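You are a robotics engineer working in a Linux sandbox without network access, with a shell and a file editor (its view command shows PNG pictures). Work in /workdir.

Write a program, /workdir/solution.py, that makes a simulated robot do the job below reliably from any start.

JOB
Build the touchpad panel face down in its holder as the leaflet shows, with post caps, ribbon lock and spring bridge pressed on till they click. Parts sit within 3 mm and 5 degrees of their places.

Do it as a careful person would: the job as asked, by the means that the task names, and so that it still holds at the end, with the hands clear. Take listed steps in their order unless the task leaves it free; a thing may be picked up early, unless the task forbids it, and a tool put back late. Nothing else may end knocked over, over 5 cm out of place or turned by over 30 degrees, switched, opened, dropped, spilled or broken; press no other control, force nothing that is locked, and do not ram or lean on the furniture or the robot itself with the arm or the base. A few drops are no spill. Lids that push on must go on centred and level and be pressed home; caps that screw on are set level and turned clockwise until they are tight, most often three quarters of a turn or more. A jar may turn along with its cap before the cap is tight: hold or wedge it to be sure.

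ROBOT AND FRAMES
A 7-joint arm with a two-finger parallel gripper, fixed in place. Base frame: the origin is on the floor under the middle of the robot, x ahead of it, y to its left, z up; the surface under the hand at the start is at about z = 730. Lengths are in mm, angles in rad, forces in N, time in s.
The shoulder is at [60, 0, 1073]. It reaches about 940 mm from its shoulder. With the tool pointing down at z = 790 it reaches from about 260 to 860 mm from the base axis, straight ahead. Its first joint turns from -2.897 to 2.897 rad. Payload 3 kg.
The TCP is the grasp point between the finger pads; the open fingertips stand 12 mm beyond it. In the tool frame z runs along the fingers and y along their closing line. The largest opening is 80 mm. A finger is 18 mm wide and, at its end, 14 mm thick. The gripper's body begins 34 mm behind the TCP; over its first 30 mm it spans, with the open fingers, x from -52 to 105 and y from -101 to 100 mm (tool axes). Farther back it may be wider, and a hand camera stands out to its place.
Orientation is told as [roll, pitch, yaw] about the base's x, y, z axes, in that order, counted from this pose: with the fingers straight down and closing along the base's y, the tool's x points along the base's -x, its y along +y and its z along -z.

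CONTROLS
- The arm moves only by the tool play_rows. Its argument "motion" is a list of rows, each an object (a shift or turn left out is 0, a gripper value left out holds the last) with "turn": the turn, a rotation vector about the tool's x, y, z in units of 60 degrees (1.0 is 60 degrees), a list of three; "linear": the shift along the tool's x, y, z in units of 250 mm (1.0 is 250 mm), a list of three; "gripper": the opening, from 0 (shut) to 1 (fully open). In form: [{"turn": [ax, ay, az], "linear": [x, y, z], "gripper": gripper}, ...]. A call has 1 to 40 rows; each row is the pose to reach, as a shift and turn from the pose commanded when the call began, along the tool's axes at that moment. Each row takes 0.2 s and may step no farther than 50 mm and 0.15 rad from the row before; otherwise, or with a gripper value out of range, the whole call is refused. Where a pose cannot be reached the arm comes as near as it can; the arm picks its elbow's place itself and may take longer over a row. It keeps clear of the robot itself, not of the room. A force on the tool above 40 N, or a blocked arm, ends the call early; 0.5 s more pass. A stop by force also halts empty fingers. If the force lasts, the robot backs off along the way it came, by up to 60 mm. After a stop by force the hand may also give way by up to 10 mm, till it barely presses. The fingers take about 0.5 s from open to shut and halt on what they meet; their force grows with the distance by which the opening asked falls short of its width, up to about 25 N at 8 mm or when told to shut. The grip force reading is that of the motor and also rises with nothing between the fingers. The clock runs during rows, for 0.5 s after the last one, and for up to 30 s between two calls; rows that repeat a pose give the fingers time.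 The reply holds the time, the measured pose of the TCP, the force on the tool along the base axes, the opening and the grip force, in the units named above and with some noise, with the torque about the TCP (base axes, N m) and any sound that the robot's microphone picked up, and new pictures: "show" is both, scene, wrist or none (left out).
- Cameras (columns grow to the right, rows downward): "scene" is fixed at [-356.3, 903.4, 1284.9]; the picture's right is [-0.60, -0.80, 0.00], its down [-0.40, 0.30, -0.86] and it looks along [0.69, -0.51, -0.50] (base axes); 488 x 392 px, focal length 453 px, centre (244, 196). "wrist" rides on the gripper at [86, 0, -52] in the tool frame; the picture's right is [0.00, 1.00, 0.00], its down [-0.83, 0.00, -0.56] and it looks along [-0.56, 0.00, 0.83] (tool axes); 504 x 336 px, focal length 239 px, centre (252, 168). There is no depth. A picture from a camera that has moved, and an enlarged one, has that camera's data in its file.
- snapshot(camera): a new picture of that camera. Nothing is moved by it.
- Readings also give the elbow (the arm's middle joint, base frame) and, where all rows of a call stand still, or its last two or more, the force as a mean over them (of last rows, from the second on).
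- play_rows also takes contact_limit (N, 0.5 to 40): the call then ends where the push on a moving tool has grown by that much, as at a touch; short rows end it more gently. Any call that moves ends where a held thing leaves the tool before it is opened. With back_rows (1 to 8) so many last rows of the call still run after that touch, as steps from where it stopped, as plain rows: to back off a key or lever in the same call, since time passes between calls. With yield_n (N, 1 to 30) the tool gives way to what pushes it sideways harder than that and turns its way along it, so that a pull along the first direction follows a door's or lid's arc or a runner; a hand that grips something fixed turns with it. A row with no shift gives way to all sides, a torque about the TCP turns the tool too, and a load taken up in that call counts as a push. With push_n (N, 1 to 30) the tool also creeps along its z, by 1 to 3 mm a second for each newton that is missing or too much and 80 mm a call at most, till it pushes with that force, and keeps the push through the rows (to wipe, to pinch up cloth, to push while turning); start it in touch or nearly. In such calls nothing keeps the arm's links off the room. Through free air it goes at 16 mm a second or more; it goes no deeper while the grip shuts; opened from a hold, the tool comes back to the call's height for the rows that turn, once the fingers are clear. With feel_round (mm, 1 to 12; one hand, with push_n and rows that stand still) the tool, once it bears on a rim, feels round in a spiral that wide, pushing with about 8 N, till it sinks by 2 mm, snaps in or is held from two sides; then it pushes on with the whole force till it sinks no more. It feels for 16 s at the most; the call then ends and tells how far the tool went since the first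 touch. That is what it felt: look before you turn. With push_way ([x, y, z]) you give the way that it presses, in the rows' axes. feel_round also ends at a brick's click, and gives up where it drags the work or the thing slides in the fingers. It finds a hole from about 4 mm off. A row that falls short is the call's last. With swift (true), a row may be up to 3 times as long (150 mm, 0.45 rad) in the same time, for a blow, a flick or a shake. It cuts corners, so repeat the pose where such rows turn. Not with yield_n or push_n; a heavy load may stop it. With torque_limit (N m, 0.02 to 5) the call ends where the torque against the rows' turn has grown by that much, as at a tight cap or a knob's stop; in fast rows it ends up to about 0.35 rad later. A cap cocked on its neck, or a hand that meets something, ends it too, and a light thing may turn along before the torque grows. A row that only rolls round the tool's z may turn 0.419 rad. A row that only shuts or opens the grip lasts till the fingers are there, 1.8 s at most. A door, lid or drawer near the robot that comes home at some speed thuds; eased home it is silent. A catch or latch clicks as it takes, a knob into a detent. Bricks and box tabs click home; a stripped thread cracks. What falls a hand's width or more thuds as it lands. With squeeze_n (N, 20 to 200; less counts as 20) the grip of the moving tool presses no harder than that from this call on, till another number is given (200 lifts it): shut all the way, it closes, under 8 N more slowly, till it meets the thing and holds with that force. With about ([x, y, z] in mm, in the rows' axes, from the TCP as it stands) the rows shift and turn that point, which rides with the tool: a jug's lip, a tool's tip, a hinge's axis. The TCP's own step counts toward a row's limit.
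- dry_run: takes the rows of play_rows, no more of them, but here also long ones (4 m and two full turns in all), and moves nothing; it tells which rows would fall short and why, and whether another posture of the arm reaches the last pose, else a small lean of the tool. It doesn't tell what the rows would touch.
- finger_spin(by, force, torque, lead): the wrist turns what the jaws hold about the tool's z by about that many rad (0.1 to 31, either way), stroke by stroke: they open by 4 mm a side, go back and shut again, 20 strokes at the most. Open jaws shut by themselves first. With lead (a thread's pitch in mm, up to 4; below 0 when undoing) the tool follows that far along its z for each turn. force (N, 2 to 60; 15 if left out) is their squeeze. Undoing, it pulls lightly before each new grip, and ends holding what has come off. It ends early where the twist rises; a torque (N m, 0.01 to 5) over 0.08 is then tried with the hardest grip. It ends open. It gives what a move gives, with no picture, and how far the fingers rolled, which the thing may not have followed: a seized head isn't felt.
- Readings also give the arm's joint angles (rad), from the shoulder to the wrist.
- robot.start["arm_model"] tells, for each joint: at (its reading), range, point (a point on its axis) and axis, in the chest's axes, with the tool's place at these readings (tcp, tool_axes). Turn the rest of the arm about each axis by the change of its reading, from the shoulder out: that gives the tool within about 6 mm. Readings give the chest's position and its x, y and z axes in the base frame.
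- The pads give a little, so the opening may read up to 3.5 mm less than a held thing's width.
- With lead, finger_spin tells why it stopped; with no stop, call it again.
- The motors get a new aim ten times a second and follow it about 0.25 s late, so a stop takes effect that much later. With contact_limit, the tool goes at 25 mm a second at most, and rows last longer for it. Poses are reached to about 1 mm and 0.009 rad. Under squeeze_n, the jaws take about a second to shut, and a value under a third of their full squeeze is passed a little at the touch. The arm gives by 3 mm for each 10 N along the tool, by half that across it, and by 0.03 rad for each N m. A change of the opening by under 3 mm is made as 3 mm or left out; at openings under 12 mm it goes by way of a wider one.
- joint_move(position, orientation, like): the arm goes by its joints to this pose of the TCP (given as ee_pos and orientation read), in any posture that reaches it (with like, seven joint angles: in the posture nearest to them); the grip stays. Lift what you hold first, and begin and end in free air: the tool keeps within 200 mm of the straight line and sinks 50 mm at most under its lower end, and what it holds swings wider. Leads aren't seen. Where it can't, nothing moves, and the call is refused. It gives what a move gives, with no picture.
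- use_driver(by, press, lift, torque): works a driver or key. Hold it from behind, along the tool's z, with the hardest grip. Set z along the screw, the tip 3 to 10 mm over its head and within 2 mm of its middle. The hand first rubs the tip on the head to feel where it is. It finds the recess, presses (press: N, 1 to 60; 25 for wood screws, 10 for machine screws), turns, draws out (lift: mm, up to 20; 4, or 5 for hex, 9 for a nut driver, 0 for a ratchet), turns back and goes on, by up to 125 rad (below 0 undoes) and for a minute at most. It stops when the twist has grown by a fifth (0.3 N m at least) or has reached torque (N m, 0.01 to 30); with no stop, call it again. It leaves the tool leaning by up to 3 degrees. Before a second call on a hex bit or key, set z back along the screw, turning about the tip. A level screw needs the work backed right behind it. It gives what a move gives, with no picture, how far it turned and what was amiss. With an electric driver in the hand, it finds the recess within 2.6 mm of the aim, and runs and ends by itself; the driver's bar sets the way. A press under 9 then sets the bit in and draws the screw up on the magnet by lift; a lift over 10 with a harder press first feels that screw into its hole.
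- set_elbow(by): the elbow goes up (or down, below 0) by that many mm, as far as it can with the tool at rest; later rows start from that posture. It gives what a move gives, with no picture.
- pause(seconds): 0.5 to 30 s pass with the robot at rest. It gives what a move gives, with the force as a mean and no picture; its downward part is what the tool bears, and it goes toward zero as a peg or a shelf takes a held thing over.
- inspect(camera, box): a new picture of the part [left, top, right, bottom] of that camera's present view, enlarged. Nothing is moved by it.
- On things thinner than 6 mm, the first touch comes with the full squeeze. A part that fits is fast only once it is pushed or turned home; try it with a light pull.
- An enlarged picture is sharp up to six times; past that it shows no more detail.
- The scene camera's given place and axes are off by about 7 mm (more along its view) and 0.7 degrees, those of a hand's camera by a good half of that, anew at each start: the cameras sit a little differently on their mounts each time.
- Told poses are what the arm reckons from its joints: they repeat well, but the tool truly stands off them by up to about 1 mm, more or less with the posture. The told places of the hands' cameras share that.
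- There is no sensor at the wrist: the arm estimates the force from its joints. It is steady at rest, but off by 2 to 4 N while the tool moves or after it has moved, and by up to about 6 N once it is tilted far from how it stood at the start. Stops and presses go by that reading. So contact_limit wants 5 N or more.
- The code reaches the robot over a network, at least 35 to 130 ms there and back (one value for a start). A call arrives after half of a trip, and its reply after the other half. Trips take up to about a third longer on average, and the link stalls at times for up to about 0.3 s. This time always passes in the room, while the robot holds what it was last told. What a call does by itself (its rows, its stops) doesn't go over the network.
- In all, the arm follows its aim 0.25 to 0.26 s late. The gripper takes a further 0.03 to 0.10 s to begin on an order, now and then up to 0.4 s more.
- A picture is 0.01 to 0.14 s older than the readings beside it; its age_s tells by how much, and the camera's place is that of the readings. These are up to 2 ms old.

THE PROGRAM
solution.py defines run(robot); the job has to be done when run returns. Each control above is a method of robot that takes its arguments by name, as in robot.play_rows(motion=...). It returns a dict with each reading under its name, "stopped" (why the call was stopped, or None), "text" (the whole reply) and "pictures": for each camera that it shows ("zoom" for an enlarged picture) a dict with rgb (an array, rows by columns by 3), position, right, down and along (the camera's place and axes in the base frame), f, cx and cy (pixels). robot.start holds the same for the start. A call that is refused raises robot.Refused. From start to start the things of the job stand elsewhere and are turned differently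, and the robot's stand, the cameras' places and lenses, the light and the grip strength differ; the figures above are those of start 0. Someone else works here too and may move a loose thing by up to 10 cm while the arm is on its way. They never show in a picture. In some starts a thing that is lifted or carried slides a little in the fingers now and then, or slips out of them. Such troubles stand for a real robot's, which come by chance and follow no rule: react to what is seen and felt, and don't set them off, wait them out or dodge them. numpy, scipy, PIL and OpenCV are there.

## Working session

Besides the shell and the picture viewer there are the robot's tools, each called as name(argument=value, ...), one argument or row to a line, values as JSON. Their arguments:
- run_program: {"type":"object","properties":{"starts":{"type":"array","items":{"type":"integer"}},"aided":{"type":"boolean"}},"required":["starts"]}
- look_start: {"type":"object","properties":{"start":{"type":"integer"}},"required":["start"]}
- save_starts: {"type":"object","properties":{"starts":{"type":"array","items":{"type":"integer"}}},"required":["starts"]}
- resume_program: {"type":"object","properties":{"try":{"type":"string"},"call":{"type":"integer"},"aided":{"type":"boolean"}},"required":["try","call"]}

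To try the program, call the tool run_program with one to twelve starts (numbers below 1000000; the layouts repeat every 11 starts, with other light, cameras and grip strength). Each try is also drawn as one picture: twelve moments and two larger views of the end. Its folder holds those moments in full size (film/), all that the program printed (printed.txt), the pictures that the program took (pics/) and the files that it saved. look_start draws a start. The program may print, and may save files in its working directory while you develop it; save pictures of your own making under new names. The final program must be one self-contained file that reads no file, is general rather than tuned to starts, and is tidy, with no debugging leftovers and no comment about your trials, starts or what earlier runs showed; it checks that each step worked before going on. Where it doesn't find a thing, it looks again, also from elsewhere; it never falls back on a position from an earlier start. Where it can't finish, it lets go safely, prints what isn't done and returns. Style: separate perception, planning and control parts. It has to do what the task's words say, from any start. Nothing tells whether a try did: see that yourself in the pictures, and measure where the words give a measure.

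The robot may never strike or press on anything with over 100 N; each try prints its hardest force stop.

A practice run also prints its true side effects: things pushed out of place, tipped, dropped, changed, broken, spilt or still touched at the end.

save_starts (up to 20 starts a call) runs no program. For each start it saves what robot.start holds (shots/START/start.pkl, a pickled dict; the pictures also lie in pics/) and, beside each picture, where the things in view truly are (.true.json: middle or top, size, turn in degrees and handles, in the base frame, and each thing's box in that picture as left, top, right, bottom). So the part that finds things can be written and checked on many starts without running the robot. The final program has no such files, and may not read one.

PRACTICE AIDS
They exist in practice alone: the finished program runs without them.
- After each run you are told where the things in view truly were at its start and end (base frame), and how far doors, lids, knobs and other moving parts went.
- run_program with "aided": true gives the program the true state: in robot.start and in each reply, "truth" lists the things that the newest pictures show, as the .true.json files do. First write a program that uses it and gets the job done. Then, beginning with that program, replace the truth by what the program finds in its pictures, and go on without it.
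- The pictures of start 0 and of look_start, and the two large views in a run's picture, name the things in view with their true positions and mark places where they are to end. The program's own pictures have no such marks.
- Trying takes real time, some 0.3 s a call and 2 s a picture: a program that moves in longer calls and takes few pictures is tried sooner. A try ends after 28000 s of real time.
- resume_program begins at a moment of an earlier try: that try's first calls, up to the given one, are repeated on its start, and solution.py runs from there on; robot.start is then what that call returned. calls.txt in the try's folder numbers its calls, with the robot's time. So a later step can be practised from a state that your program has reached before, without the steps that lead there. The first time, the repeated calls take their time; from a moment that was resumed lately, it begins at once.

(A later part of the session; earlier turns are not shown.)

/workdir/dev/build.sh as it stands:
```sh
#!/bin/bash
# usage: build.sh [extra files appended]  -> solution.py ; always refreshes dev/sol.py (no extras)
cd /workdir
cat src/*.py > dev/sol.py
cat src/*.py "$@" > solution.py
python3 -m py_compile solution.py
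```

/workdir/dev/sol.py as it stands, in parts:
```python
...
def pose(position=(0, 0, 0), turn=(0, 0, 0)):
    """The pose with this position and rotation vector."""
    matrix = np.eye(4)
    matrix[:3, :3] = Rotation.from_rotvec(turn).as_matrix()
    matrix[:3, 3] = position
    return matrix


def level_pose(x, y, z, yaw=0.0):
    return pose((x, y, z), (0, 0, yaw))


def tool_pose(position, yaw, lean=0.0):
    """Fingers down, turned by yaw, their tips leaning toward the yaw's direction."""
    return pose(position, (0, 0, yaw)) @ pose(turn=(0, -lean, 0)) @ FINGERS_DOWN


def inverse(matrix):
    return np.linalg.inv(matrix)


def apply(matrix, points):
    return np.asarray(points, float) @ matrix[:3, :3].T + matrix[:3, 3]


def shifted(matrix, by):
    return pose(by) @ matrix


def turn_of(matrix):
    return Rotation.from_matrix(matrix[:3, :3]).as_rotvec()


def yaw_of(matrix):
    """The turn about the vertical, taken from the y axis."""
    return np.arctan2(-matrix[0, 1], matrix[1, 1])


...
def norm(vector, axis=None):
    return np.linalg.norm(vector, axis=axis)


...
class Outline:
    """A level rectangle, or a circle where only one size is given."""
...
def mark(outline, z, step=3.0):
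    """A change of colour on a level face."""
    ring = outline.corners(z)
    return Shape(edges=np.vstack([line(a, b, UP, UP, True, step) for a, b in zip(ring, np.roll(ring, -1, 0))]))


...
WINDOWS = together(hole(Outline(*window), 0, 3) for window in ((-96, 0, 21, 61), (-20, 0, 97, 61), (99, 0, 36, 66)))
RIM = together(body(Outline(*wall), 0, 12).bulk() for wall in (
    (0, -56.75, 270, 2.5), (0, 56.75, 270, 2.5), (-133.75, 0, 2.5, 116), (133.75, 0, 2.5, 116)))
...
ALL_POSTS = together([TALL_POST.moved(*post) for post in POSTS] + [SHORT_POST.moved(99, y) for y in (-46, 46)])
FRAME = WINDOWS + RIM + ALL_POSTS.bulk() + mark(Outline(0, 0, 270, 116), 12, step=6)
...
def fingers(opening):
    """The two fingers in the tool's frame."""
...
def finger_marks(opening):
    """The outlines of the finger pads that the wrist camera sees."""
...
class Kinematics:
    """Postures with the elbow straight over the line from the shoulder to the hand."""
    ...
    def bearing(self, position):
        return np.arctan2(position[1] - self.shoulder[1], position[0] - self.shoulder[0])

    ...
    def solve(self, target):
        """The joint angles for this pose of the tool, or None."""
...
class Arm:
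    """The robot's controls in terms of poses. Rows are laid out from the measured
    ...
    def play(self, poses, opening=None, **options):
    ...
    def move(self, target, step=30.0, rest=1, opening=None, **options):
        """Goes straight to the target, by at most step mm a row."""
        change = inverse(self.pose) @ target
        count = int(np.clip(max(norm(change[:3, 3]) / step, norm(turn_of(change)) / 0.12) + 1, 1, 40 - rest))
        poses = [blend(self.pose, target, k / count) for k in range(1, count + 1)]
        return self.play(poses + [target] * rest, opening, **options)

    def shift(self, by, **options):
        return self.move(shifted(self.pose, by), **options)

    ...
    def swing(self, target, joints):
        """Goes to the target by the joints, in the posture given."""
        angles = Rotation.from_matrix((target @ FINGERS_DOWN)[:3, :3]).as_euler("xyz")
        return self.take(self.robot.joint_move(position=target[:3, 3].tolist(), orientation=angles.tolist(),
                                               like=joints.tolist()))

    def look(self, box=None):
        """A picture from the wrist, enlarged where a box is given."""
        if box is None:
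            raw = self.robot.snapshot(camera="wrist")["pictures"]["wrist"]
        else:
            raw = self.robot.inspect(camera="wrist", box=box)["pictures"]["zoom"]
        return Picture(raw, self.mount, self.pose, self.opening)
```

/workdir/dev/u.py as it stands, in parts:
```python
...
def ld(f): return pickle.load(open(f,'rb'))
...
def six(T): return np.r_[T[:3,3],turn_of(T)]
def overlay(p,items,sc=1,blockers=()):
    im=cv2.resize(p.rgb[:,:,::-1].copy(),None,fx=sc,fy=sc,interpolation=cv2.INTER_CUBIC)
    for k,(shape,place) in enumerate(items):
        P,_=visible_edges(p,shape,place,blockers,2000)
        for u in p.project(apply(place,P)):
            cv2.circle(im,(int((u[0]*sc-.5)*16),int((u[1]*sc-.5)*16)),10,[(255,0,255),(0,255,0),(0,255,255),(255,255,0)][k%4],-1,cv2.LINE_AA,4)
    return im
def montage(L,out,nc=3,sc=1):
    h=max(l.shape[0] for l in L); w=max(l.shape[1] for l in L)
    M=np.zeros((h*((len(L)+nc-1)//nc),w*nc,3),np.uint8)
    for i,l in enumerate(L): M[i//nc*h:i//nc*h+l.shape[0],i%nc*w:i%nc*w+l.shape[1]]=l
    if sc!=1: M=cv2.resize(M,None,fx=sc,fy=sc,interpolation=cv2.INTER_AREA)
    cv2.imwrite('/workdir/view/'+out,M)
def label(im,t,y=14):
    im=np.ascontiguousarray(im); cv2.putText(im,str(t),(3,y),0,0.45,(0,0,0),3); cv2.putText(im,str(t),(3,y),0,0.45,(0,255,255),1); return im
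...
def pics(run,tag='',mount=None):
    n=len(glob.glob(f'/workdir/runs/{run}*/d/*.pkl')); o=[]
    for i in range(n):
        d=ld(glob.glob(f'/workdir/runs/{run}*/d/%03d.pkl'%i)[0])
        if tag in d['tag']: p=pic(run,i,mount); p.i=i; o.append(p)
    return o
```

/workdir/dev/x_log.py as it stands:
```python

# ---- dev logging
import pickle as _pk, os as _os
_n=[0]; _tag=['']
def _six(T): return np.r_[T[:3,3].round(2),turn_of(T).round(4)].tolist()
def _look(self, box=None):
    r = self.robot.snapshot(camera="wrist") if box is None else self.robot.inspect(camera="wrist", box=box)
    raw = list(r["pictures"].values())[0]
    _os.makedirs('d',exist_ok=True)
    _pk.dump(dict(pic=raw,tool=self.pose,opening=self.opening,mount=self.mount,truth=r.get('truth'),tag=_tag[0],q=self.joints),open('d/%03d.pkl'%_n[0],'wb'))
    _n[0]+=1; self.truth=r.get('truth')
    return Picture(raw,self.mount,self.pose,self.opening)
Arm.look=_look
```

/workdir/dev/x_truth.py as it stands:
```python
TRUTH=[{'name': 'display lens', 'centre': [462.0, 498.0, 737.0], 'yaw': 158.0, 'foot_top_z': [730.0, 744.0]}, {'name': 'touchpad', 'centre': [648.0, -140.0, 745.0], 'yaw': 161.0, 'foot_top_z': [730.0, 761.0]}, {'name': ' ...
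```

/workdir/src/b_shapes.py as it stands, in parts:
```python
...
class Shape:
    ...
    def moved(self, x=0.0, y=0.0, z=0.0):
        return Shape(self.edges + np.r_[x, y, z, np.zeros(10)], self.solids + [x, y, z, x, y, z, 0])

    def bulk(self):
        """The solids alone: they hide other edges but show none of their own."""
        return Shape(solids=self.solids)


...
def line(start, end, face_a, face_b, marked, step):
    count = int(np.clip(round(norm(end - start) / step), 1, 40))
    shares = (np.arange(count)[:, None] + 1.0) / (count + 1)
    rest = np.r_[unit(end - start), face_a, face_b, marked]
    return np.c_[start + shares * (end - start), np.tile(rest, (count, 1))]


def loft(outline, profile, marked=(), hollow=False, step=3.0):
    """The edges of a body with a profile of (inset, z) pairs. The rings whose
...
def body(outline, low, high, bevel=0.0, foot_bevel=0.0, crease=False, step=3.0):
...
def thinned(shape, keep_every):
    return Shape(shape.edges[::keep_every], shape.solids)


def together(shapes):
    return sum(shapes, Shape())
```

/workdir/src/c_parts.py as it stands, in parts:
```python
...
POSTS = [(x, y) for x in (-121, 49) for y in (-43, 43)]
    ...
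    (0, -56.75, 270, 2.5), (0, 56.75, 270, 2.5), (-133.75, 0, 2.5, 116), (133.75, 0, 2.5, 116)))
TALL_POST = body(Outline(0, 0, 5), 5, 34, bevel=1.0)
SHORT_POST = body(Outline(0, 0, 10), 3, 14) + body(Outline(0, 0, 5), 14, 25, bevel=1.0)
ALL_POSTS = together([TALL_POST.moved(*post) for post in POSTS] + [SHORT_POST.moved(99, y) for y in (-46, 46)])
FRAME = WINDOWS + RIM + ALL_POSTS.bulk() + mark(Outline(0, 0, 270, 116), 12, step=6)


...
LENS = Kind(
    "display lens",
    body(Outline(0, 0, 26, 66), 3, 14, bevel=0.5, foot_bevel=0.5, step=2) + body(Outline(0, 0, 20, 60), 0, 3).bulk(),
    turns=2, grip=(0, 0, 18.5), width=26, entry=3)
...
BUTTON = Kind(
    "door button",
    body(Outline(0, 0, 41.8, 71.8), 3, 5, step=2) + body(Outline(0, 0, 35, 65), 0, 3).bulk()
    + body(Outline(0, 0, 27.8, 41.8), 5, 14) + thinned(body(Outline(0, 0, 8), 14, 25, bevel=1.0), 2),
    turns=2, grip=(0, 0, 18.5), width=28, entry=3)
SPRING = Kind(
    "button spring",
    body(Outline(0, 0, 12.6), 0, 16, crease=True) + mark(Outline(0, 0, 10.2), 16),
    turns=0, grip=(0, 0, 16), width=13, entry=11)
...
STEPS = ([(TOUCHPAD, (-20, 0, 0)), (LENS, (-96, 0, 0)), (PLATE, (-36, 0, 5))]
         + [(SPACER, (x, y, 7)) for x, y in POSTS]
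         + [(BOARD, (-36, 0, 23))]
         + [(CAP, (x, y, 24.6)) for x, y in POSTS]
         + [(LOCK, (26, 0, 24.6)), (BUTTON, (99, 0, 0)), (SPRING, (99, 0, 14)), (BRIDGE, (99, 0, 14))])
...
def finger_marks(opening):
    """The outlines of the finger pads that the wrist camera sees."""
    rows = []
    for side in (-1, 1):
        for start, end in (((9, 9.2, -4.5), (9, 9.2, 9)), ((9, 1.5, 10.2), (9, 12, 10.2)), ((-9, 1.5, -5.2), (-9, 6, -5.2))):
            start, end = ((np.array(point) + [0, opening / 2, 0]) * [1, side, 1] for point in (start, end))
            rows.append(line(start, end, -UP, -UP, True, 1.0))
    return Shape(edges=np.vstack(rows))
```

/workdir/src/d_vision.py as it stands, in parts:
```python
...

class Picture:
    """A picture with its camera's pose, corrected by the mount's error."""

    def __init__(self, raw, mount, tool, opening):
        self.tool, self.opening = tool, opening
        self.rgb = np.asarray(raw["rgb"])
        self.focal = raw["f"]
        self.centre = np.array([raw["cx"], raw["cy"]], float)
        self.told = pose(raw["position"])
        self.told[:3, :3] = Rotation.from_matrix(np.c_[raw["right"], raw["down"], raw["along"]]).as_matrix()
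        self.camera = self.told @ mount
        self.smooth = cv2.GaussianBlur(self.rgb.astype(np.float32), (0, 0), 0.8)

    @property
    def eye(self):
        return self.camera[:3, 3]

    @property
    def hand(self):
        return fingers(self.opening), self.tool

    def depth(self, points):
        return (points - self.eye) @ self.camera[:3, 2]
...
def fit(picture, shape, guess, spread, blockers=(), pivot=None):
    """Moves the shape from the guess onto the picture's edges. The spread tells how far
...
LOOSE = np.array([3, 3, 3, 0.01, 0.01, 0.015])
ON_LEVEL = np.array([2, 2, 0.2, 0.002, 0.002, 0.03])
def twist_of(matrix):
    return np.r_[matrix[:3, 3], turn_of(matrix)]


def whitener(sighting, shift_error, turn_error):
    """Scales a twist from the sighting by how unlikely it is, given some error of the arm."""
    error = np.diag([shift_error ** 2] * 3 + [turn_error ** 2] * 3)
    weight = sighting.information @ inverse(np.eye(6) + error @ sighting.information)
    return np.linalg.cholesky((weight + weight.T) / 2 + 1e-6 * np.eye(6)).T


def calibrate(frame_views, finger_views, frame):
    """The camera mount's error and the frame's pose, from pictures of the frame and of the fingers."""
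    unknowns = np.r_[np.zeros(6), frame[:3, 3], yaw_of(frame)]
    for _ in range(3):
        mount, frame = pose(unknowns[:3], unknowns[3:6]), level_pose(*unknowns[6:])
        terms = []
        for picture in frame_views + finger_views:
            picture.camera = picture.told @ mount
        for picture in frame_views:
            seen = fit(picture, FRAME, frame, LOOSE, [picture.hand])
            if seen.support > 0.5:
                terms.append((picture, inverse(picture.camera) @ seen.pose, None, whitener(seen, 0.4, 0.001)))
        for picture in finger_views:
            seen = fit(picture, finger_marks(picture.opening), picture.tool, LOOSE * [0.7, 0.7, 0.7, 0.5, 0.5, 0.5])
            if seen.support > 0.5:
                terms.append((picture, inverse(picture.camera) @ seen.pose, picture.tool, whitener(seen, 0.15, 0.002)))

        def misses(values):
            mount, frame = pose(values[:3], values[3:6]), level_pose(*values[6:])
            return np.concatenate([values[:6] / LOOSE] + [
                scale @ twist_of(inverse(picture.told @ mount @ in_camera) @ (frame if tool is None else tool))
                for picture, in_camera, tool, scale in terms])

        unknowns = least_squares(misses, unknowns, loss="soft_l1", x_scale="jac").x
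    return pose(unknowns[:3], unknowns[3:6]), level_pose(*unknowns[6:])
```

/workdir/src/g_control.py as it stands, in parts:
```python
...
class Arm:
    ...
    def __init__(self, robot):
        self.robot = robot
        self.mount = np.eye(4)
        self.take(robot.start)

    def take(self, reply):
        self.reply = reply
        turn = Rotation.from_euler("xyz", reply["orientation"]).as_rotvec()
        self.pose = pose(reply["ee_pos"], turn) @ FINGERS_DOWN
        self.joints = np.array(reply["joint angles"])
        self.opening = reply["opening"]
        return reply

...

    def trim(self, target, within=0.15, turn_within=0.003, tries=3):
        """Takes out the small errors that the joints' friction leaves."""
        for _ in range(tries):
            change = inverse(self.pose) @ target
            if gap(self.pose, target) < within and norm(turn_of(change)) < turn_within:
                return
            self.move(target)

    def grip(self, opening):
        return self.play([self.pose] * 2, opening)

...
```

```bash
cd /workdir; cat > dev/x_exp.py <<'EOF'

def run(robot):
    np.set_printoptions(precision=1,suppress=True,linewidth=200)
    arm=Arm(robot); K=Kinematics(robot.start)
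    T=tool_pose((450,400,900),0.8); arm.swing(T,K.solve(T)); C=T
    def to(G,**k):
        nonlocal C
        arm.pose=C; arm.play([G,G],**k); C=G
    def show(name,L):
        L=np.array(L); print(name)
        for k in range(6): print('   ',L[:,k])
    for name,d,n in (('x',[.2,0,0,0,0,0],14),('z',[0,0,-.2,0,0,0],12),('yaw',[0,0,0,0,0,.002],12),('pitch',[0,0,0,0,.002,0],12)):
        L=[]
        for k in range(n):
            G=pose(C[:3,3]+d[:3],d[3:])@pose(turn=turn_of(C)); to(G)
            L.append(np.r_[arm.pose[:3,3]-T[:3,3],turn_of(arm.pose@inverse(T))*1000])
        show(name,L)
EOF
dev/build.sh dev/x_exp.py
```

```text
(no output)
```

run_program(
  starts=[8],
  aided=true,
)

```text
start 8: the program ran to its end; ended at 51 s after 51 calls; force stops 0; side effects: none; picture: runs/013_start8/film.png
truly, at the start (base frame, mm): display lens middle [462.0, 498.0, 737.0], turned 158.0 degrees; touchpad middle [648.0, -140.0, 745.0], turned 161.0 degrees; backing plate middle [663.0, 397.0, 736.0], turned -170.0 degrees; circuit board middle [483.0, 345.0, 742.0], turned -86.0 degrees; grey spacer middle [455.0, -117.0, 738.0], turned -112.0 degrees; grey spacer middle [476.0, -177.0, 738.0], turned -133.0 degrees; grey spacer middle [439.0, 113.0, 738.0], turned 57.0 degrees; grey spacer middle [482.0, -6.0, 738.0], turned 120.0 degrees; door button middle [543.0, -130.0, 742.0], turned 170.0 degrees; button spring middle [777.0, 45.0, 738.0], turned -52.0 degrees; post cap middle [525.0, 15.0, 736.0], turned 66.0 degrees; post cap middle [483.0, -211.0, 736.0], turned 89.0 degrees; post cap middle [545.0, 101.0, 736.0], turned -120.0 degrees; post cap middle [776.0, 133.0, 736.0], turned -79.0 degrees; ribbon lock middle [508.0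, 152.0, 737.0], turned 172.0 degrees; spring bridge middle [638.0, -268.0, 743.0], turned -71.0 degrees
truly, at the end (base frame, mm): display lens middle [462.0, 498.0, 737.0], turned 158.0 degrees; touchpad middle [648.0, -140.0, 745.0], turned 161.0 degrees; backing plate middle [663.0, 397.0, 736.0], turned -170.0 degrees; circuit board middle [483.0, 345.0, 742.0], turned -86.0 degrees; grey spacer middle [455.0, -117.0, 738.0], turned -112.0 degrees; grey spacer middle [476.0, -177.0, 738.0], turned -133.0 degrees; grey spacer middle [439.0, 113.0, 738.0], turned 57.0 degrees; grey spacer middle [482.0, -6.0, 738.0], turned 120.0 degrees; door button middle [543.0, -130.0, 742.0], turned 170.0 degrees; post cap middle [525.0, 15.0, 736.0], turned 66.0 degrees; post cap middle [483.0, -211.0, 736.0], turned 89.0 degrees; post cap middle [545.0, 101.0, 736.0], turned -120.0 degrees; post cap middle [776.0, 133.0, 736.0], turned -79.0 degrees; ribbon lock middle [508.0, 152.0, 737.0], turned 172.0 degrees; spring bridge middle [638.0, -268.0, 743.0], turned -71.0 degrees; blue plug middle [543.0, 613.0, 736.0], turned -90.0 degrees
x
    [0.  0.  0.  0.  0.7 0.7 1.1 1.1 1.1 1.1 1.1 1.1 1.1 1.9]
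    [-0.1  0.   0.  -0.1 -0.6 -0.6 -0.1 -0.1 -0.1 -0.1 -0.1 -0.1 -0.1  0.2]
    [-0.1 -0.1 -0.1 -0.1 -0.4 -0.4 -0.2 -0.2 -0.2 -0.2 -0.2 -0.2 -0.2  0. ]
    [-2.8 -2.8 -2.8 -2.8 -2.8 -2.8 -2.8 -2.8 -2.8 -2.8 -2.8 -2.8 -2.8 -2.8]
    [-2.9 -2.9 -2.9 -2.9 -2.9 -2.9 -2.9 -2.9 -2.9 -2.9 -2.9 -2.9 -2.9 -2.9]
    [1. 1. 1. 1. 1. 1. 1. 1. 1. 1. 1. 1. 1. 1.]
z
    [1.9 1.9 1.7 1.8 1.8 1.8 1.8 1.8 1.9 1.9 1.9 1.8]
    [0.2 0.2 0.2 0.3 0.3 0.3 0.3 0.1 0.1 0.1 0.2 0.2]
    [ 0.1  0.1 -0.9 -0.8 -0.9 -0.9 -0.9 -2.  -1.9 -2.  -2.  -2. ]
    [-2.8 -2.8 -2.8 -2.8 -2.8 -2.8 -2.8 -2.8 -2.8 -2.8 -2.8 -2.8]
    [-2.9 -2.9 -2.9 -2.9 -2.9 -2.9 -2.9 -2.9 -2.9 -2.9 -2.9 -2.9]
    [1. 1. 1. 1. 1. 1. 1. 1. 1. 1. 1. 1.]
yaw
    [1.9 1.9 1.8 1.9 1.9 1.9 1.9 1.9 1.9 1.9 1.9 1.8]
    [0.2 0.1 0.2 0.1 0.1 0.1 0.2 0.1 0.1 0.1 0.1 0.1]
    [-2. -2. -2. -2. -2. -2. -2. -2. -2. -2. -2. -2.]
    [-2.8 -2.8 -2.8 -2.8 -2.8 -2.8 -2.8 -2.1 -2.1 -2.1 -2.1 -2.1]
    [-2.9 -2.9 -2.9 -2.9 -2.9 -2.9 -2.9 -2.2 -2.2 -2.2 -2.2 -2.2]
    [ 1.  1.  1. 10. 10. 10. 10. 19. 19. 19. 19. 19.]
pitch
    [1.9 2.4 2.5 2.4 2.5 2.4 2.4 2.4 2.3 2.4 2.4 2.3]
    [ 0.1  0.  -0.1 -0.1  0.1  0.1  0.1  0.1  0.2  0.2  0.2  0.2]
    [-2.  -2.  -2.  -2.  -2.6 -2.6 -2.6 -2.6 -2.4 -2.4 -2.4 -2.4]
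    [-2.1 -0.1 -0.1 -0.1 -0.3 -0.3 -0.3 -0.3 -0.6 -0.6 -0.6 -0.6]
    [-2.2  2.8  2.8  2.8  9.9  9.9  9.9  9.9 22.6 22.6 22.6 22.6]
    [19.  24.  24.  24.  24.  25.  25.  25.  25.9 25.9 25.9 25.9]
```

```bash
cd /workdir
sed -n 26,48p runs/011_start8/calls.txt | cut -c1-220; cd dev; cat > g3.py <<'EOF'
from u import *
P=pics('011'); montage([label(P[i].rgb[:,:,::-1],f"{i} {P[i].d['tag']} {P[i].opening}") for i in (7,8,10,11,12,15,19,23,35,39,55,63)],'a.png',3)
EOF
python3 g3.py
```

```text
26 39.4 s play_rows
27 41.1 s play_rows
28 42.3 s play_rows
29 42.4 s snapshot
30 43.4 s play_rows
31 45.3 s joint_move
32 45.4 s snapshot
33 46.6 s play_rows
34 48.0 s play_rows
35 49.2 s play_rows
36 51.2 s play_rows
37 52.8 s joint_move
38 52.9 s snapshot
39 54.6 s play_rows
40 54.7 s snapshot
41 55.7 s play_rows
42 56.7 s play_rows
43 57.7 s play_rows
44 59.1 s play_rows
45 60.3 s play_rows
46 62.1 s play_rows
47 63.2 s play_rows
48 63.3 s snapshot
```

View /workdir/view/a.png

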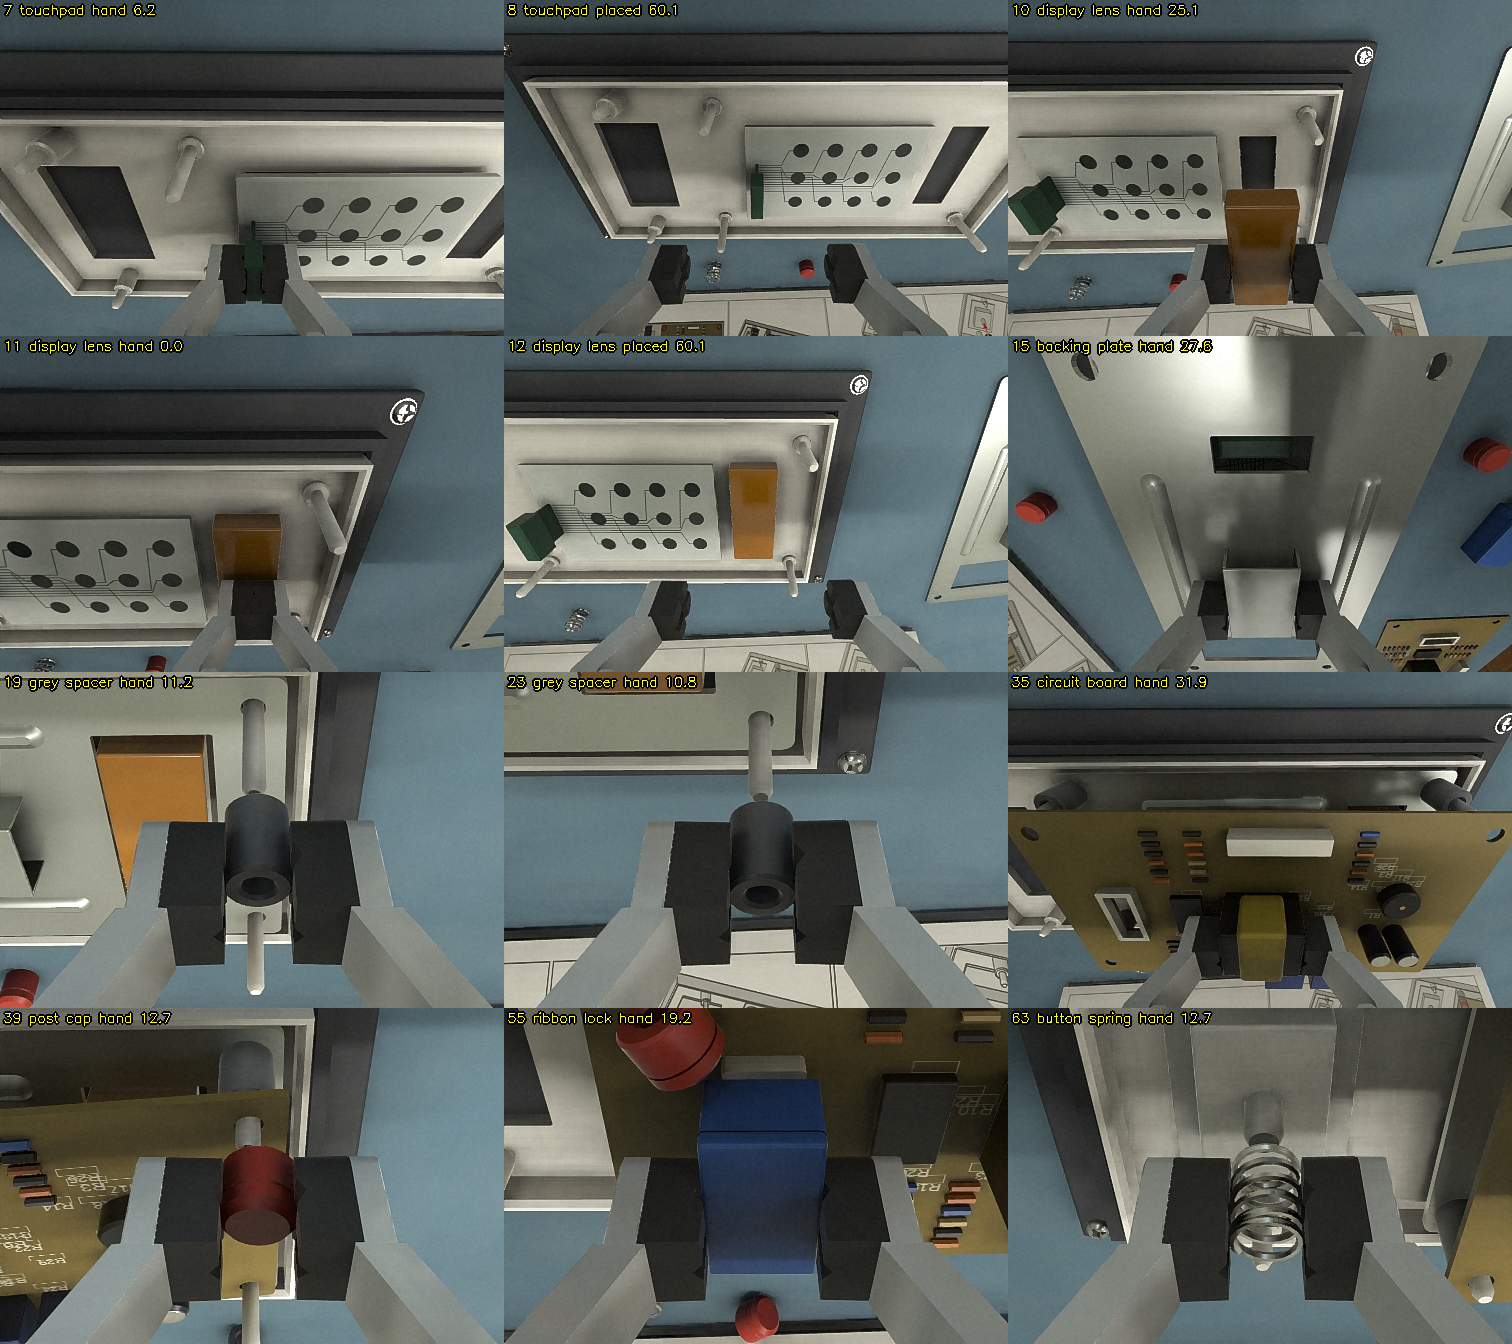

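```bash
cd /workdir; python3 - <<'EOF'
s=open('src/d_vision.py').read()
a=s.index('class Picture:'); b=s.index('    @property\n    def eye')
s=s[:a]+'''def told_camera(raw):
    camera = pose(raw["position"])
    camera[:3, :3] = Rotation.from_matrix(np.c_[raw["right"], raw["down"], raw["along"]]).as_matrix()
    return camera


class Picture:
    """A picture from the wrist. The mount is the camera's pose in the tool's frame."""

    def __init__(self, raw, mount, tool, opening):
        self.rgb = np.asarray(raw["rgb"])
        self.focal = raw["f"]
        self.centre = np.array([raw["cx"], raw["cy"]], float)
        self.tool, self.opening = tool, opening
        self.camera = tool @ mount
        self.smooth = cv2.GaussianBlur(self.rgb.astype(np.float32), (0, 0), 0.8)

'''+s[b:]
a=s.index('def calibrate(')
s=s[:a]+'''def calibrate(frame_views, finger_views, told_mount, frame):
    """The camera's true mount and the frame's pose, from pictures of the frame and of the fingers."""
    def unpack(values):
        return told_mount @ pose(values[:3], values[3:6]), level_pose(*values[6:])

    def misses(values):
        mount, frame = unpack(values)
        return np.concatenate([values[:6] / LOOSE] + [
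            scale @ twist_of(inverse(tool @ mount @ in_camera) @ (frame if of_frame else tool))
            for tool, in_camera, of_frame, scale in terms])

    unknowns = np.r_[np.zeros(6), frame[:3, 3], yaw_of(frame)]
    for _ in range(3):
        mount, frame = unpack(unknowns)
        terms = []
        for picture in frame_views + finger_views:
            picture.camera = picture.tool @ mount
        for picture in frame_views:
            seen = fit(picture, FRAME, frame, LOOSE, [picture.hand])
            if seen.support > 0.5:
                terms.append((picture.tool, inverse(picture.camera) @ seen.pose, True, whitener(seen, 0.3, 0.001)))
        for picture in finger_views:
            seen = fit(picture, finger_marks(picture.opening), picture.tool, 0.7 * LOOSE)
            if seen.support > 0.5:
                terms.append((picture.tool, inverse(picture.camera) @ seen.pose, False, whitener(seen, 0.2, 0.003)))
        unknowns = least_squares(misses, unknowns, loss="soft_l1", x_scale="jac").x
    mount, frame = unpack(unknowns)
    for picture in frame_views + finger_views:
        picture.camera = picture.tool @ mount
    return mount, frame
'''
open('src/d_vision.py','w').write(s)
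s=open('src/g_control.py').read()
s=s.replace('''        self.mount = np.eye(4)
        self.take(robot.start)
''','''        self.take(robot.start)
        self.mount = inverse(self.pose) @ told_camera(robot.start["pictures"]["wrist"])
''')
a=s.index('    def trim('); b=s.index('    def grip(')
s=s[:a]+'''    def trim(self, target, point, tries=3):
        """The arm reaches its aim only to about a millimetre. This corrects the aim
        till the point (in the tool's frame) is as near its place as the arm can get."""
        for attempt in range(tries):
            miss = apply(inverse(self.pose) @ target, point) - point
            turn = turn_of(inverse(self.pose) @ target)
            miss[2] = 0
            miss[np.abs(miss) < 0.35 + 0.05 * attempt] = 0
            turn[np.abs(turn) < 0.005 + 0.001 * attempt] = 0
            if not miss.any() and not turn.any():
                return
            self.play([self.pose @ pose(point + miss, turn) @ pose(-point)] * 2)

'''+s[b:]
open('src/g_control.py','w').write(s)
s=open('dev/u.py').read()
s+='''
def nominal(run):
    d=ld(glob.glob(f'/workdir/runs/{run}*/d/000.pkl')[0]); return inverse(d['tool'])@told_camera(d['pic'])
'''
open('dev/u.py','w').write(s)
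EOF
cd dev; cat > g3.py <<'EOF'
from u import *
M=nominal('011'); P=pics('011','',M)
frame=level_pose(654,110,736,-np.pi/2)
m,frame=calibrate(P[:4],P[3:5],M,frame); print(six(m),six(frame))
for p in P[:4]: s=fit(p,FRAME,frame,ON_LEVEL,[p.hand]); print(' view',six(inverse(frame)@s.pose),round(s.support,2))
for p in P[:13]:
    p.camera=p.tool@m
    s=fit(p,finger_marks(p.opening),p.tool,[1,1.5,1,.001,.001,.001]); s2=fit(p,FRAME,frame,ON_LEVEL,[p.hand]); print(p.i,p.d['tag'],p.opening,six(inverse(p.tool)@s.pose)[:3],round(s.support,2),six(inverse(frame)@s2.pose),s2.support)
pickle.dump(m,open('mount8.pkl','wb'))
EOF
python3 g3.py
```

```text
[ 89.913  -1.168 -52.389  -0.476  -0.467   1.518] [653.579 110.456 736.39    0.      0.     -1.568]
 view [ 0.621 -0.004  0.077 -0.     0.     0.001] 0.87
 view [ 0.401  0.255 -0.202  0.    -0.    -0.001] 0.68
 view [ 0.066  0.096 -0.131  0.    -0.    -0.001] 0.81
 view [-0.104 -0.069 -0.251  0.     0.001  0.   ] 0.79
0 cal 80.0 [-0.083  0.054  0.148] 0.84 [ 0.621 -0.004  0.077 -0.     0.     0.001] 0.8699690402476781
1 cal 80.0 [-0.107  0.091  0.167] 0.95 [ 0.401  0.255 -0.202  0.    -0.    -0.001] 0.6784660766961652
2 cal 80.0 [-0.056  0.058  0.122] 0.88 [ 0.066  0.096 -0.131  0.    -0.    -0.001] 0.8068535825545171
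3 cal 80.0 [0.    0.025 0.03 ] 0.86 [-0.104 -0.069 -0.251  0.     0.001  0.   ] 0.7905604719764012
4 cal 24.8 [ 0.261  0.003 -0.07 ] 0.86 [ 0.     0.094 -0.001  0.     0.     0.001] 1.0
5 touchpad table 80.0 [-0.084  0.046  0.738] 0.86 [ 0.  0.  0.  0.  0. -0.] 0.0
6 touchpad hand 6.2 [ 1.094 -0.029  0.264] 0.7 [ 0.152 -0.007 -0.057  0.001 -0.001 -0.001] 0.5932721712538226
7 touchpad hand 6.2 [ 0.992 -0.026 -0.692] 0.86 [ 0.196  0.063 -0.294 -0.     0.     0.   ] 0.6431372549019608
8 touchpad placed 60.1 [ 0.139  0.045 -0.034] 0.82 [-0.52   0.355 -0.218 -0.    -0.001 -0.002] 0.6646153846153846
9 display lens table 80.0 [-0.046  0.048  0.13 ] 0.84 [ 0.  0.  0.  0.  0. -0.] 0.0
10 display lens hand 25.1 [ 0.17   0.014 -0.048] 0.86 [ 0.172  0.322  0.018  0.    -0.    -0.001] 0.6380090497737556
11 display lens hand 0.0 [-1.23   0.886  1.308] 0.75 [-4.041  0.942  0.006 -0.     0.     0.002] 0.5755813953488372
12 display lens placed 60.1 [-0.126  0.05   0.077] 0.91 [ 3.587  0.563  0.002  0.    -0.    -0.006] 0.5246636771300448
```

```bash
cd /workdir/dev; cat > g3.py <<'EOF'
from u import *
m=ld('mount8.pkl'); P=pics('011','',m)
frame=level_pose(653.8,110.5,736.2,-np.pi/2)
F=WINDOWS+RIM+ALL_POSTS+mark(Outline(0,0,270,116),12,step=6)
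montage([overlay(P[i],[(F,frame)],2,[P[i].hand]) for i in (1,12,19,63)],'a.png',2,.8)
EOF
python3 g3.py
```

```text
(no output)
```

View /workdir/view/a.png

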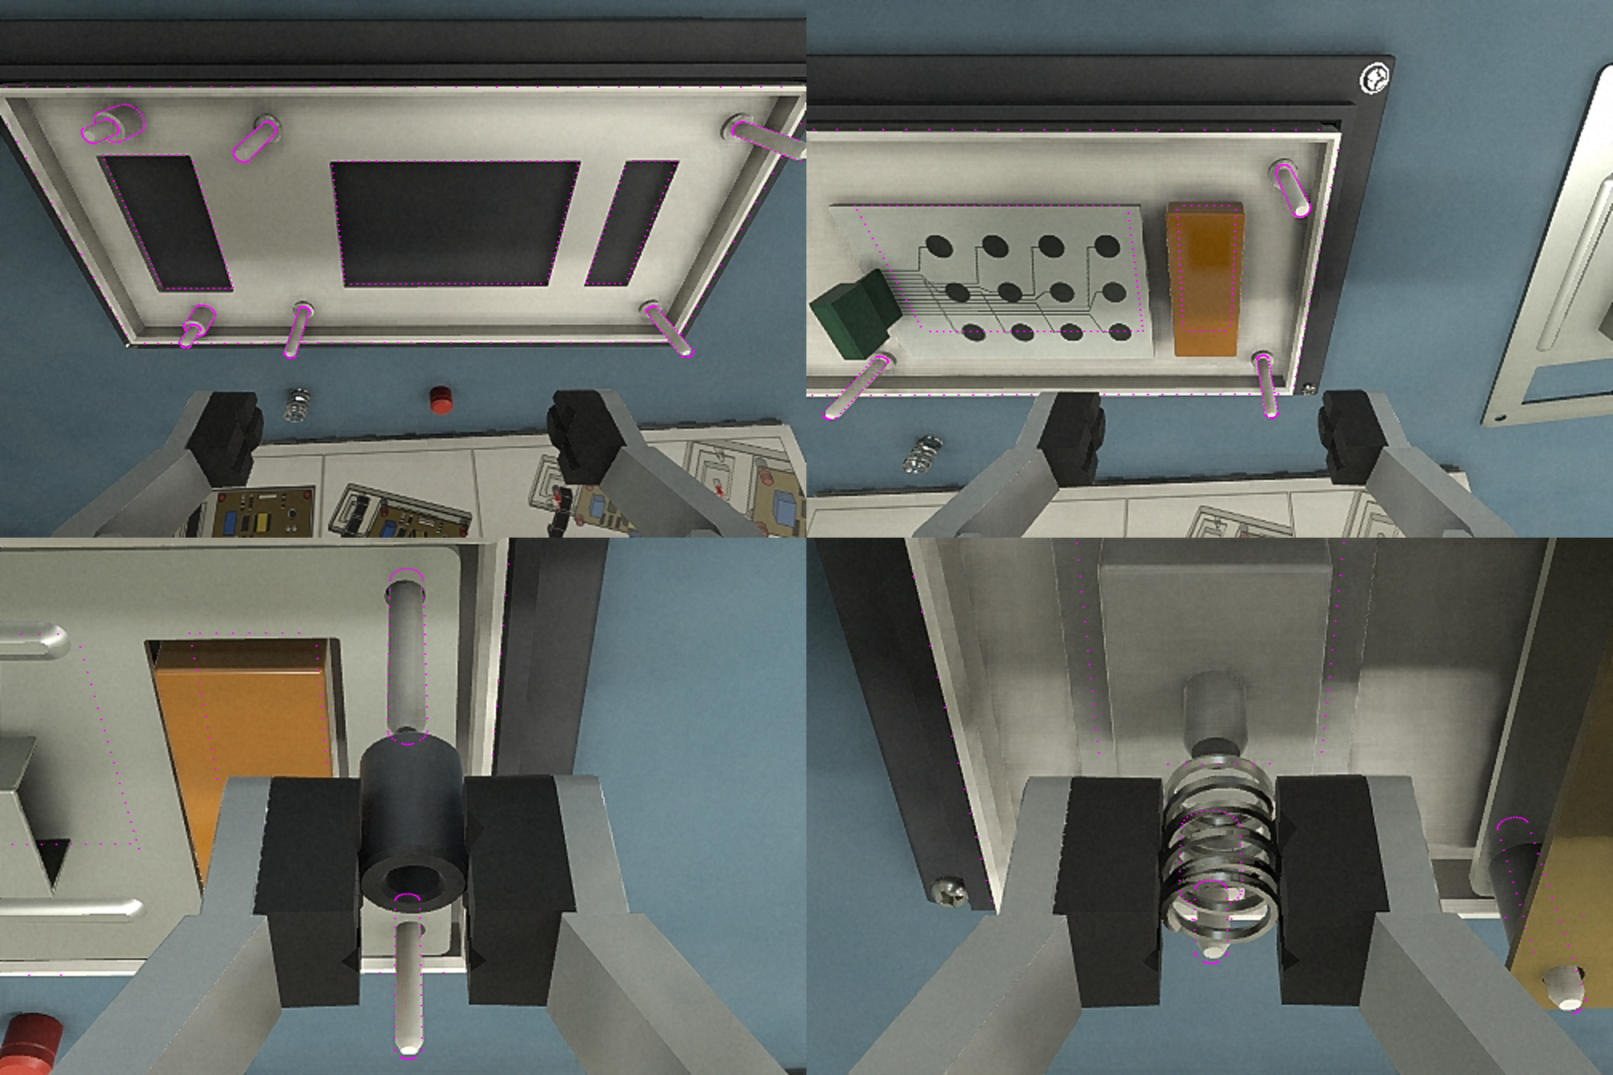

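```bash
cd /workdir; python3 - <<'EOF'
s=open('src/c_parts.py').read()
s=s.replace('''TALL_POST = body(Outline(0, 0, 5), 5, 34, bevel=1.0)
SHORT_POST = body(Outline(0, 0, 10), 3, 14) + body(Outline(0, 0, 5), 14, 25, bevel=1.0)
''','''

def post(x, y, low, high):
    outline = Outline(x, y, 5)
    return thinned(loft(outline, [(0, low), (0, high - 2.5), (1, high)]), 2) + body(outline, low, high).bulk()


''')
s=s.replace('''ALL_POSTS = together([TALL_POST.moved(*post) for post in POSTS] + [SHORT_POST.moved(99, y) for y in (-46, 46)])
FRAME = WINDOWS + RIM + ALL_POSTS.bulk() + mark(Outline(0, 0, 270, 116), 12, step=6)
''','''FRAME = (WINDOWS + RIM + mark(Outline(0, 0, 270, 116), 12, step=4)
         + together(post(x, y, 5, 34) for x, y in POSTS)
         + together(post(99, y, 14, 25) + body(Outline(99, y, 10), 3, 14).bulk() for y in (-46, 46)))
''')
s=s.replace("((-9, 1.5, -5.2), (-9, 6, -5.2))","((-8.5, 1.5, -5), (-8.5, 6, -5))")
open('src/c_parts.py','w').write(s)
s=open('src/b_shapes.py').read()
s=s.replace("np.clip(round(norm(end - start) / step), 1, 40)","np.clip(round(norm(end - start) / step), 1, 70)")
open('src/b_shapes.py','w').write(s)
EOF
cat > dev/x_proto.py <<'EOF'

def _extra(r):
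    return r['text'].split('\n')[0][:260]+' | '+' '.join(l for l in r['text'].split('\n')[1:] if l.split(':')[0] not in ('time_s','ee_pos','orientation','wrist_force','moment','opening','grasp_force','joint angles','elbow','chest position','chest axes','mean force'))[:200]
def run(robot):
    arm=Arm(robot); K=Kinematics(robot.start)
    truth=[dict(t) for t in TRUTH]
    def tp(t): return level_pose(*t['centre'][:2],t['foot_top_z'][0],np.radians(t['yaw']))
    frame=tp([t for t in truth if t['name']=='panel frame'][0]); fy=yaw_of(frame)
    def go(T):
        q=K.solve(T); arm.swing(T,q)
    def say(w,T=None):
        r=arm.reply; print('  ',w,'t',r['time_s'],'off',None if T is None else _six(inverse(T)@arm.pose),'F',r['wrist_force'],'open',r['opening'],_extra(r))
    def zoombox(point,half):
        c=inverse(arm.pose@arm.mount); l=apply(c,point); raw=robot.start['pictures']['wrist']
        u=np.array([raw['cx'],raw['cy']])+raw['f']*l[:2]/l[2]; u=np.clip(u,[1.5*half,half],[504-1.5*half,336-half])
        return [int(v) for v in(u[0]-1.5*half,u[1]-half,u[0]+1.5*half,u[1]+half)]
    views=[]; _tag[0]='cal'
    for k in (0,2,3,1):
        y=fy+k*np.pi/2; back=np.array([np.cos(y),np.sin(y),0])*(-35 if k%2==0 else 10)
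        go(tool_pose(frame[:3,3]+back+[0,0,95],y)); arm.shift([0,0,0],rest=0); views.append(arm.look())
    arm.grip(25); fv=[views[-1],arm.look(zoombox(arm.pose[:3,3],56))]; arm.grip(80)
    arm.mount,frame=calibrate(views,fv,arm.mount,frame); print('mount',_six(arm.mount),'frame',_six(frame))
    for p in views: s=fit(p,FRAME,frame,ON_LEVEL,[p.hand]); print(' view',_six(inverse(frame)@s.pose),round(s.support,2))
    table=frame[2,3]-6; placed=[]
    for kind,seat in STEPS:
        t=[t for t in truth if t['name']==kind.name][0]; truth.remove(t)
        P=tp(t); P[2,3]=table; print(kind.name,seat)
        opts=[]
        for flip in (0,np.pi):
          for pf in ((0,np.pi) if kind.turns!=1 else (0,)):
            G=tool_pose(kind.grip,kind.grip_turn+np.pi/2+flip); S=level_pose(*seat,pf)
            P2=P.copy()
            if kind.turns==0: P2=level_pose(*P[:3,3],K.bearing(P[:3,3])-yaw_of(G))
            qa,qb=K.solve(P2@G),K.solve(frame@S@G)
            if qa is not None and qb is not None: opts.append((abs(qa[6])*.5+abs(qb[6]),G,S,P2))
        _,G,S,P=min(opts,key=lambda o:o[0])
        _tag[0]=kind.name+' table'
        go(shifted(P@G,[0,0,100 if kind.radius>60 else 65])); arm.shift([0,0,0],rest=0)
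        p=arm.look(zoombox(apply(P,[0,0,8]),56) if kind.radius<25 else None)
        sp=ON_LEVEL.copy()
        if kind.turns==0: sp[5]=1e-4
        s=fit(p,kind.shape,P,sp,[p.hand]); print('  seen',_six(inverse(P)@s.pose),round(s.support,2),s.count); P=level_pose(*s.pose[:2,3],table,yaw_of(s.pose))
        arm.move(shifted(P@G,[0,0,kind.height+3+12-kind.grip[2]+4]),opening=kind.width+12)
        arm.move(P@G,step=5,contact_limit=10)
        arm.grip(0); say('shut',P@G); held=inverse(arm.pose)@P
        arm.shift([0,0,62],step=12)
        goal=frame@S; top=max(kind.entry+5,50-seat[2])
        go(shifted(goal@inverse(held),[0,0,top]))
        sp=np.array([1.5,.5,1.0,.01,.03,.01])
        arm.move(shifted(goal@inverse(held),[0,0,kind.entry+5]),step=10); say('hover')
        _tag[0]=kind.name+' hand'
        p=arm.look(zoombox(apply(arm.pose,[0,0,14]),70) if kind.radius<25 else None)
        s=fit(p,kind.shape,arm.pose@held,sp,[p.hand],pivot=arm.pose); h2=inverse(arm.pose)@s.pose
        print('  hand',_six(h2@inverse(held)),round(s.support,2),s.count)
        if s.support>.5 and kind is not SPRING: held=h2
        s=fit(p,FRAME,frame,[.5,.5,.15,.001,.001,.002],[p.hand,(kind.shape,arm.pose@held)]+placed); print('  frame',_six(inverse(frame)@s.pose),round(s.support,2),s.count)
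        if s.support>.5 and s.count>40: goal=s.pose@S
        if kind.turns==0: goal=level_pose(*goal[:3,3],yaw_of(arm.pose@held))
        T=goal@inverse(held); H=shifted(T,[0,0,kind.entry+3])
        arm.move(H); arm.trim(H,held[:3,3]); say('trim',H)
        if kind in (LENS,BUTTON): arm.shift([1.2,.9,0]); say('spoil',H)
        arm.shift([0,0,T[2,3]-2-arm.pose[2,3]],step=1.5,rest=2,contact_limit=7); say('in',T)
        if arm.pose[2,3]-T[2,3]>(1.5 if not kind.clicks else 5):
            arm.play([arm.pose]*4,push_n=10,feel_round=3); say('feel',T)
            if not kind.clicks: arm.shift([0,0,T[2,3]-2-arm.pose[2,3]],step=1.5,rest=2,contact_limit=7); say('in2',T)
        if kind.clicks:
            for f in (12,20,28):
                arm.play([arm.pose]*8,push_n=f); say(f'push{f}',T)
            arm.shift([0,0,7],step=2); say('ease',T)
        arm.grip(kind.width+8); say('open',T)
        arm.move(shifted(T,[0,0,max(45,top)]),step=10); arm.grip(60)
        _tag[0]=kind.name+' placed'
        p=arm.look(); s=fit(p,kind.shape,goal,[1,1,1,.01,.01,.01 if kind.turns else 1e-4],[p.hand]); print('  placed',_six(inverse(goal)@s.pose),round(s.support,2),s.count)
        print('  TRUE',[(t['name'],t['centre'],t['foot_top_z'],t['tilt']) for t in arm.truth if t['name']==kind.name and norm(np.array(t['centre'][:2])-goal[:2,3])<30])
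        placed.append((kind.shape,goal))
        arm.move(shifted(T,[0,0,815-T[2,3]]),opening=80)
    arm.shift([0,0,80]); arm.look()
    for i in range(30): print('.'*60)
EOF
dev/build.sh dev/x_log.py dev/x_truth.py dev/x_proto.py
```

```text
(no output)
```

run_program(
  starts=[8],
  aided=true,
)

```text
start 8: the program ran to its end; ended at 534 s after 358 calls; force stops 0; side effects: none; picture: runs/014_start8/film.png
truly, at the start (base frame, mm): display lens middle [462.0, 498.0, 737.0], turned 158.0 degrees; touchpad middle [648.0, -140.0, 745.0], turned 161.0 degrees; backing plate middle [663.0, 397.0, 736.0], turned -170.0 degrees; circuit board middle [483.0, 345.0, 742.0], turned -86.0 degrees; grey spacer middle [455.0, -117.0, 738.0], turned -112.0 degrees; grey spacer middle [476.0, -177.0, 738.0], turned -133.0 degrees; grey spacer middle [439.0, 113.0, 738.0], turned 57.0 degrees; grey spacer middle [482.0, -6.0, 738.0], turned 120.0 degrees; door button middle [543.0, -130.0, 742.0], turned 170.0 degrees; button spring middle [777.0, 45.0, 738.0], turned -52.0 degrees; post cap middle [525.0, 15.0, 736.0], turned 66.0 degrees; post cap middle [483.0, -211.0, 736.0], turned 89.0 degrees; post cap middle [545.0, 101.0, 736.0], turned -120.0 degrees; post cap middle [776.0, 133.0, 736.0], turned -79.0 degrees; ribbon lock middle [508.0, 152.0, 737.0], turned 172.0 degrees; spring bridge middle [638.0, -268.0, 743.0], turned -71.0 degrees
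truly, at the end (base frame, mm): backing plate middle [653.0, 145.0, 750.0], turned -90.0 degrees; circuit board middle [654.0, 146.0, 773.0], turned -90.0 degrees; grey spacer middle [611.0, 231.0, 753.0], turned -97.0 degrees; grey spacer middle [611.0, 60.0, 753.0], turned 40.0 degrees; grey spacer middle [697.0, 60.0, 753.0], turned 120.0 degrees; door button middle [654.0, 10.0, 748.0], turned -90.0 degrees; button spring middle [654.0, 11.0, 759.0], turned -56.0 degrees; post cap middle [610.0, 230.0, 770.0], turned 67.0 degrees; post cap middle [696.0, 231.0, 770.0], turned 114.0 degrees; post cap middle [610.0, 60.0, 770.0], turned -131.0 degrees; post cap middle [696.0, 61.0, 770.0], turned -89.0 degrees; ribbon lock middle [654.0, 84.0, 770.0], turned 90.0 degrees; spring bridge middle [653.0, 11.0, 765.0], turned -90.0 degrees; panel frame middle [653.0, 110.0, 753.0], turned -90.0 degrees; leaflet middle [913.0, 162.0, 863.0], turned -86.0 degrees
f: [2.618, -4.363]
   push28 t 525.4 off [-0.7, 0.23, -0.3, 0.0032, -0.0021, 0.0026] F [-7.6, 2.0, 27.7] open 21.4 time_s: 525.4 | joints allow a turn about the tool's z of: [2.618, -4.363] heard: snap
   ease t 526.9 off [-0.7, 0.23, -0.3, 0.0032, -0.0021, 0.0006] F [-1.1, 2.1, 12.5] open 21.4 time_s: 526.9 | joints allow a turn about the tool's z of: [2.618, -4.363]
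   open t 528.5 off [-0.6, 0.23, -0.3, 0.0032, -0.0021, 0.0026] F [1.0, 1.8, 0.4] open 30.4 time_s: 528.5 | joints allow a turn about the tool's z of: [2.618, -4.363]
  placed [-0.22, 0.63, -0.08, 0.0088, 0.0013, -0.0027] 0.85 151
  TRUE [('spring bridge', [653.0, 11.0, 765.0], [752.0, 778.0], 0)]
............................................................
............................................................
............................................................
............................................................
............................................................
............................................................
............................................................
............................................................
............................................................
............................................................
............................................................
............................................................
............................................................
............................................................
............................................................
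............................................................
............................................................
............................................................
............................................................
............................................................
............................................................
............................................................
............................................................
............................................................
............................................................
............................................................
............................................................
............................................................
............................................................
............................................................
```

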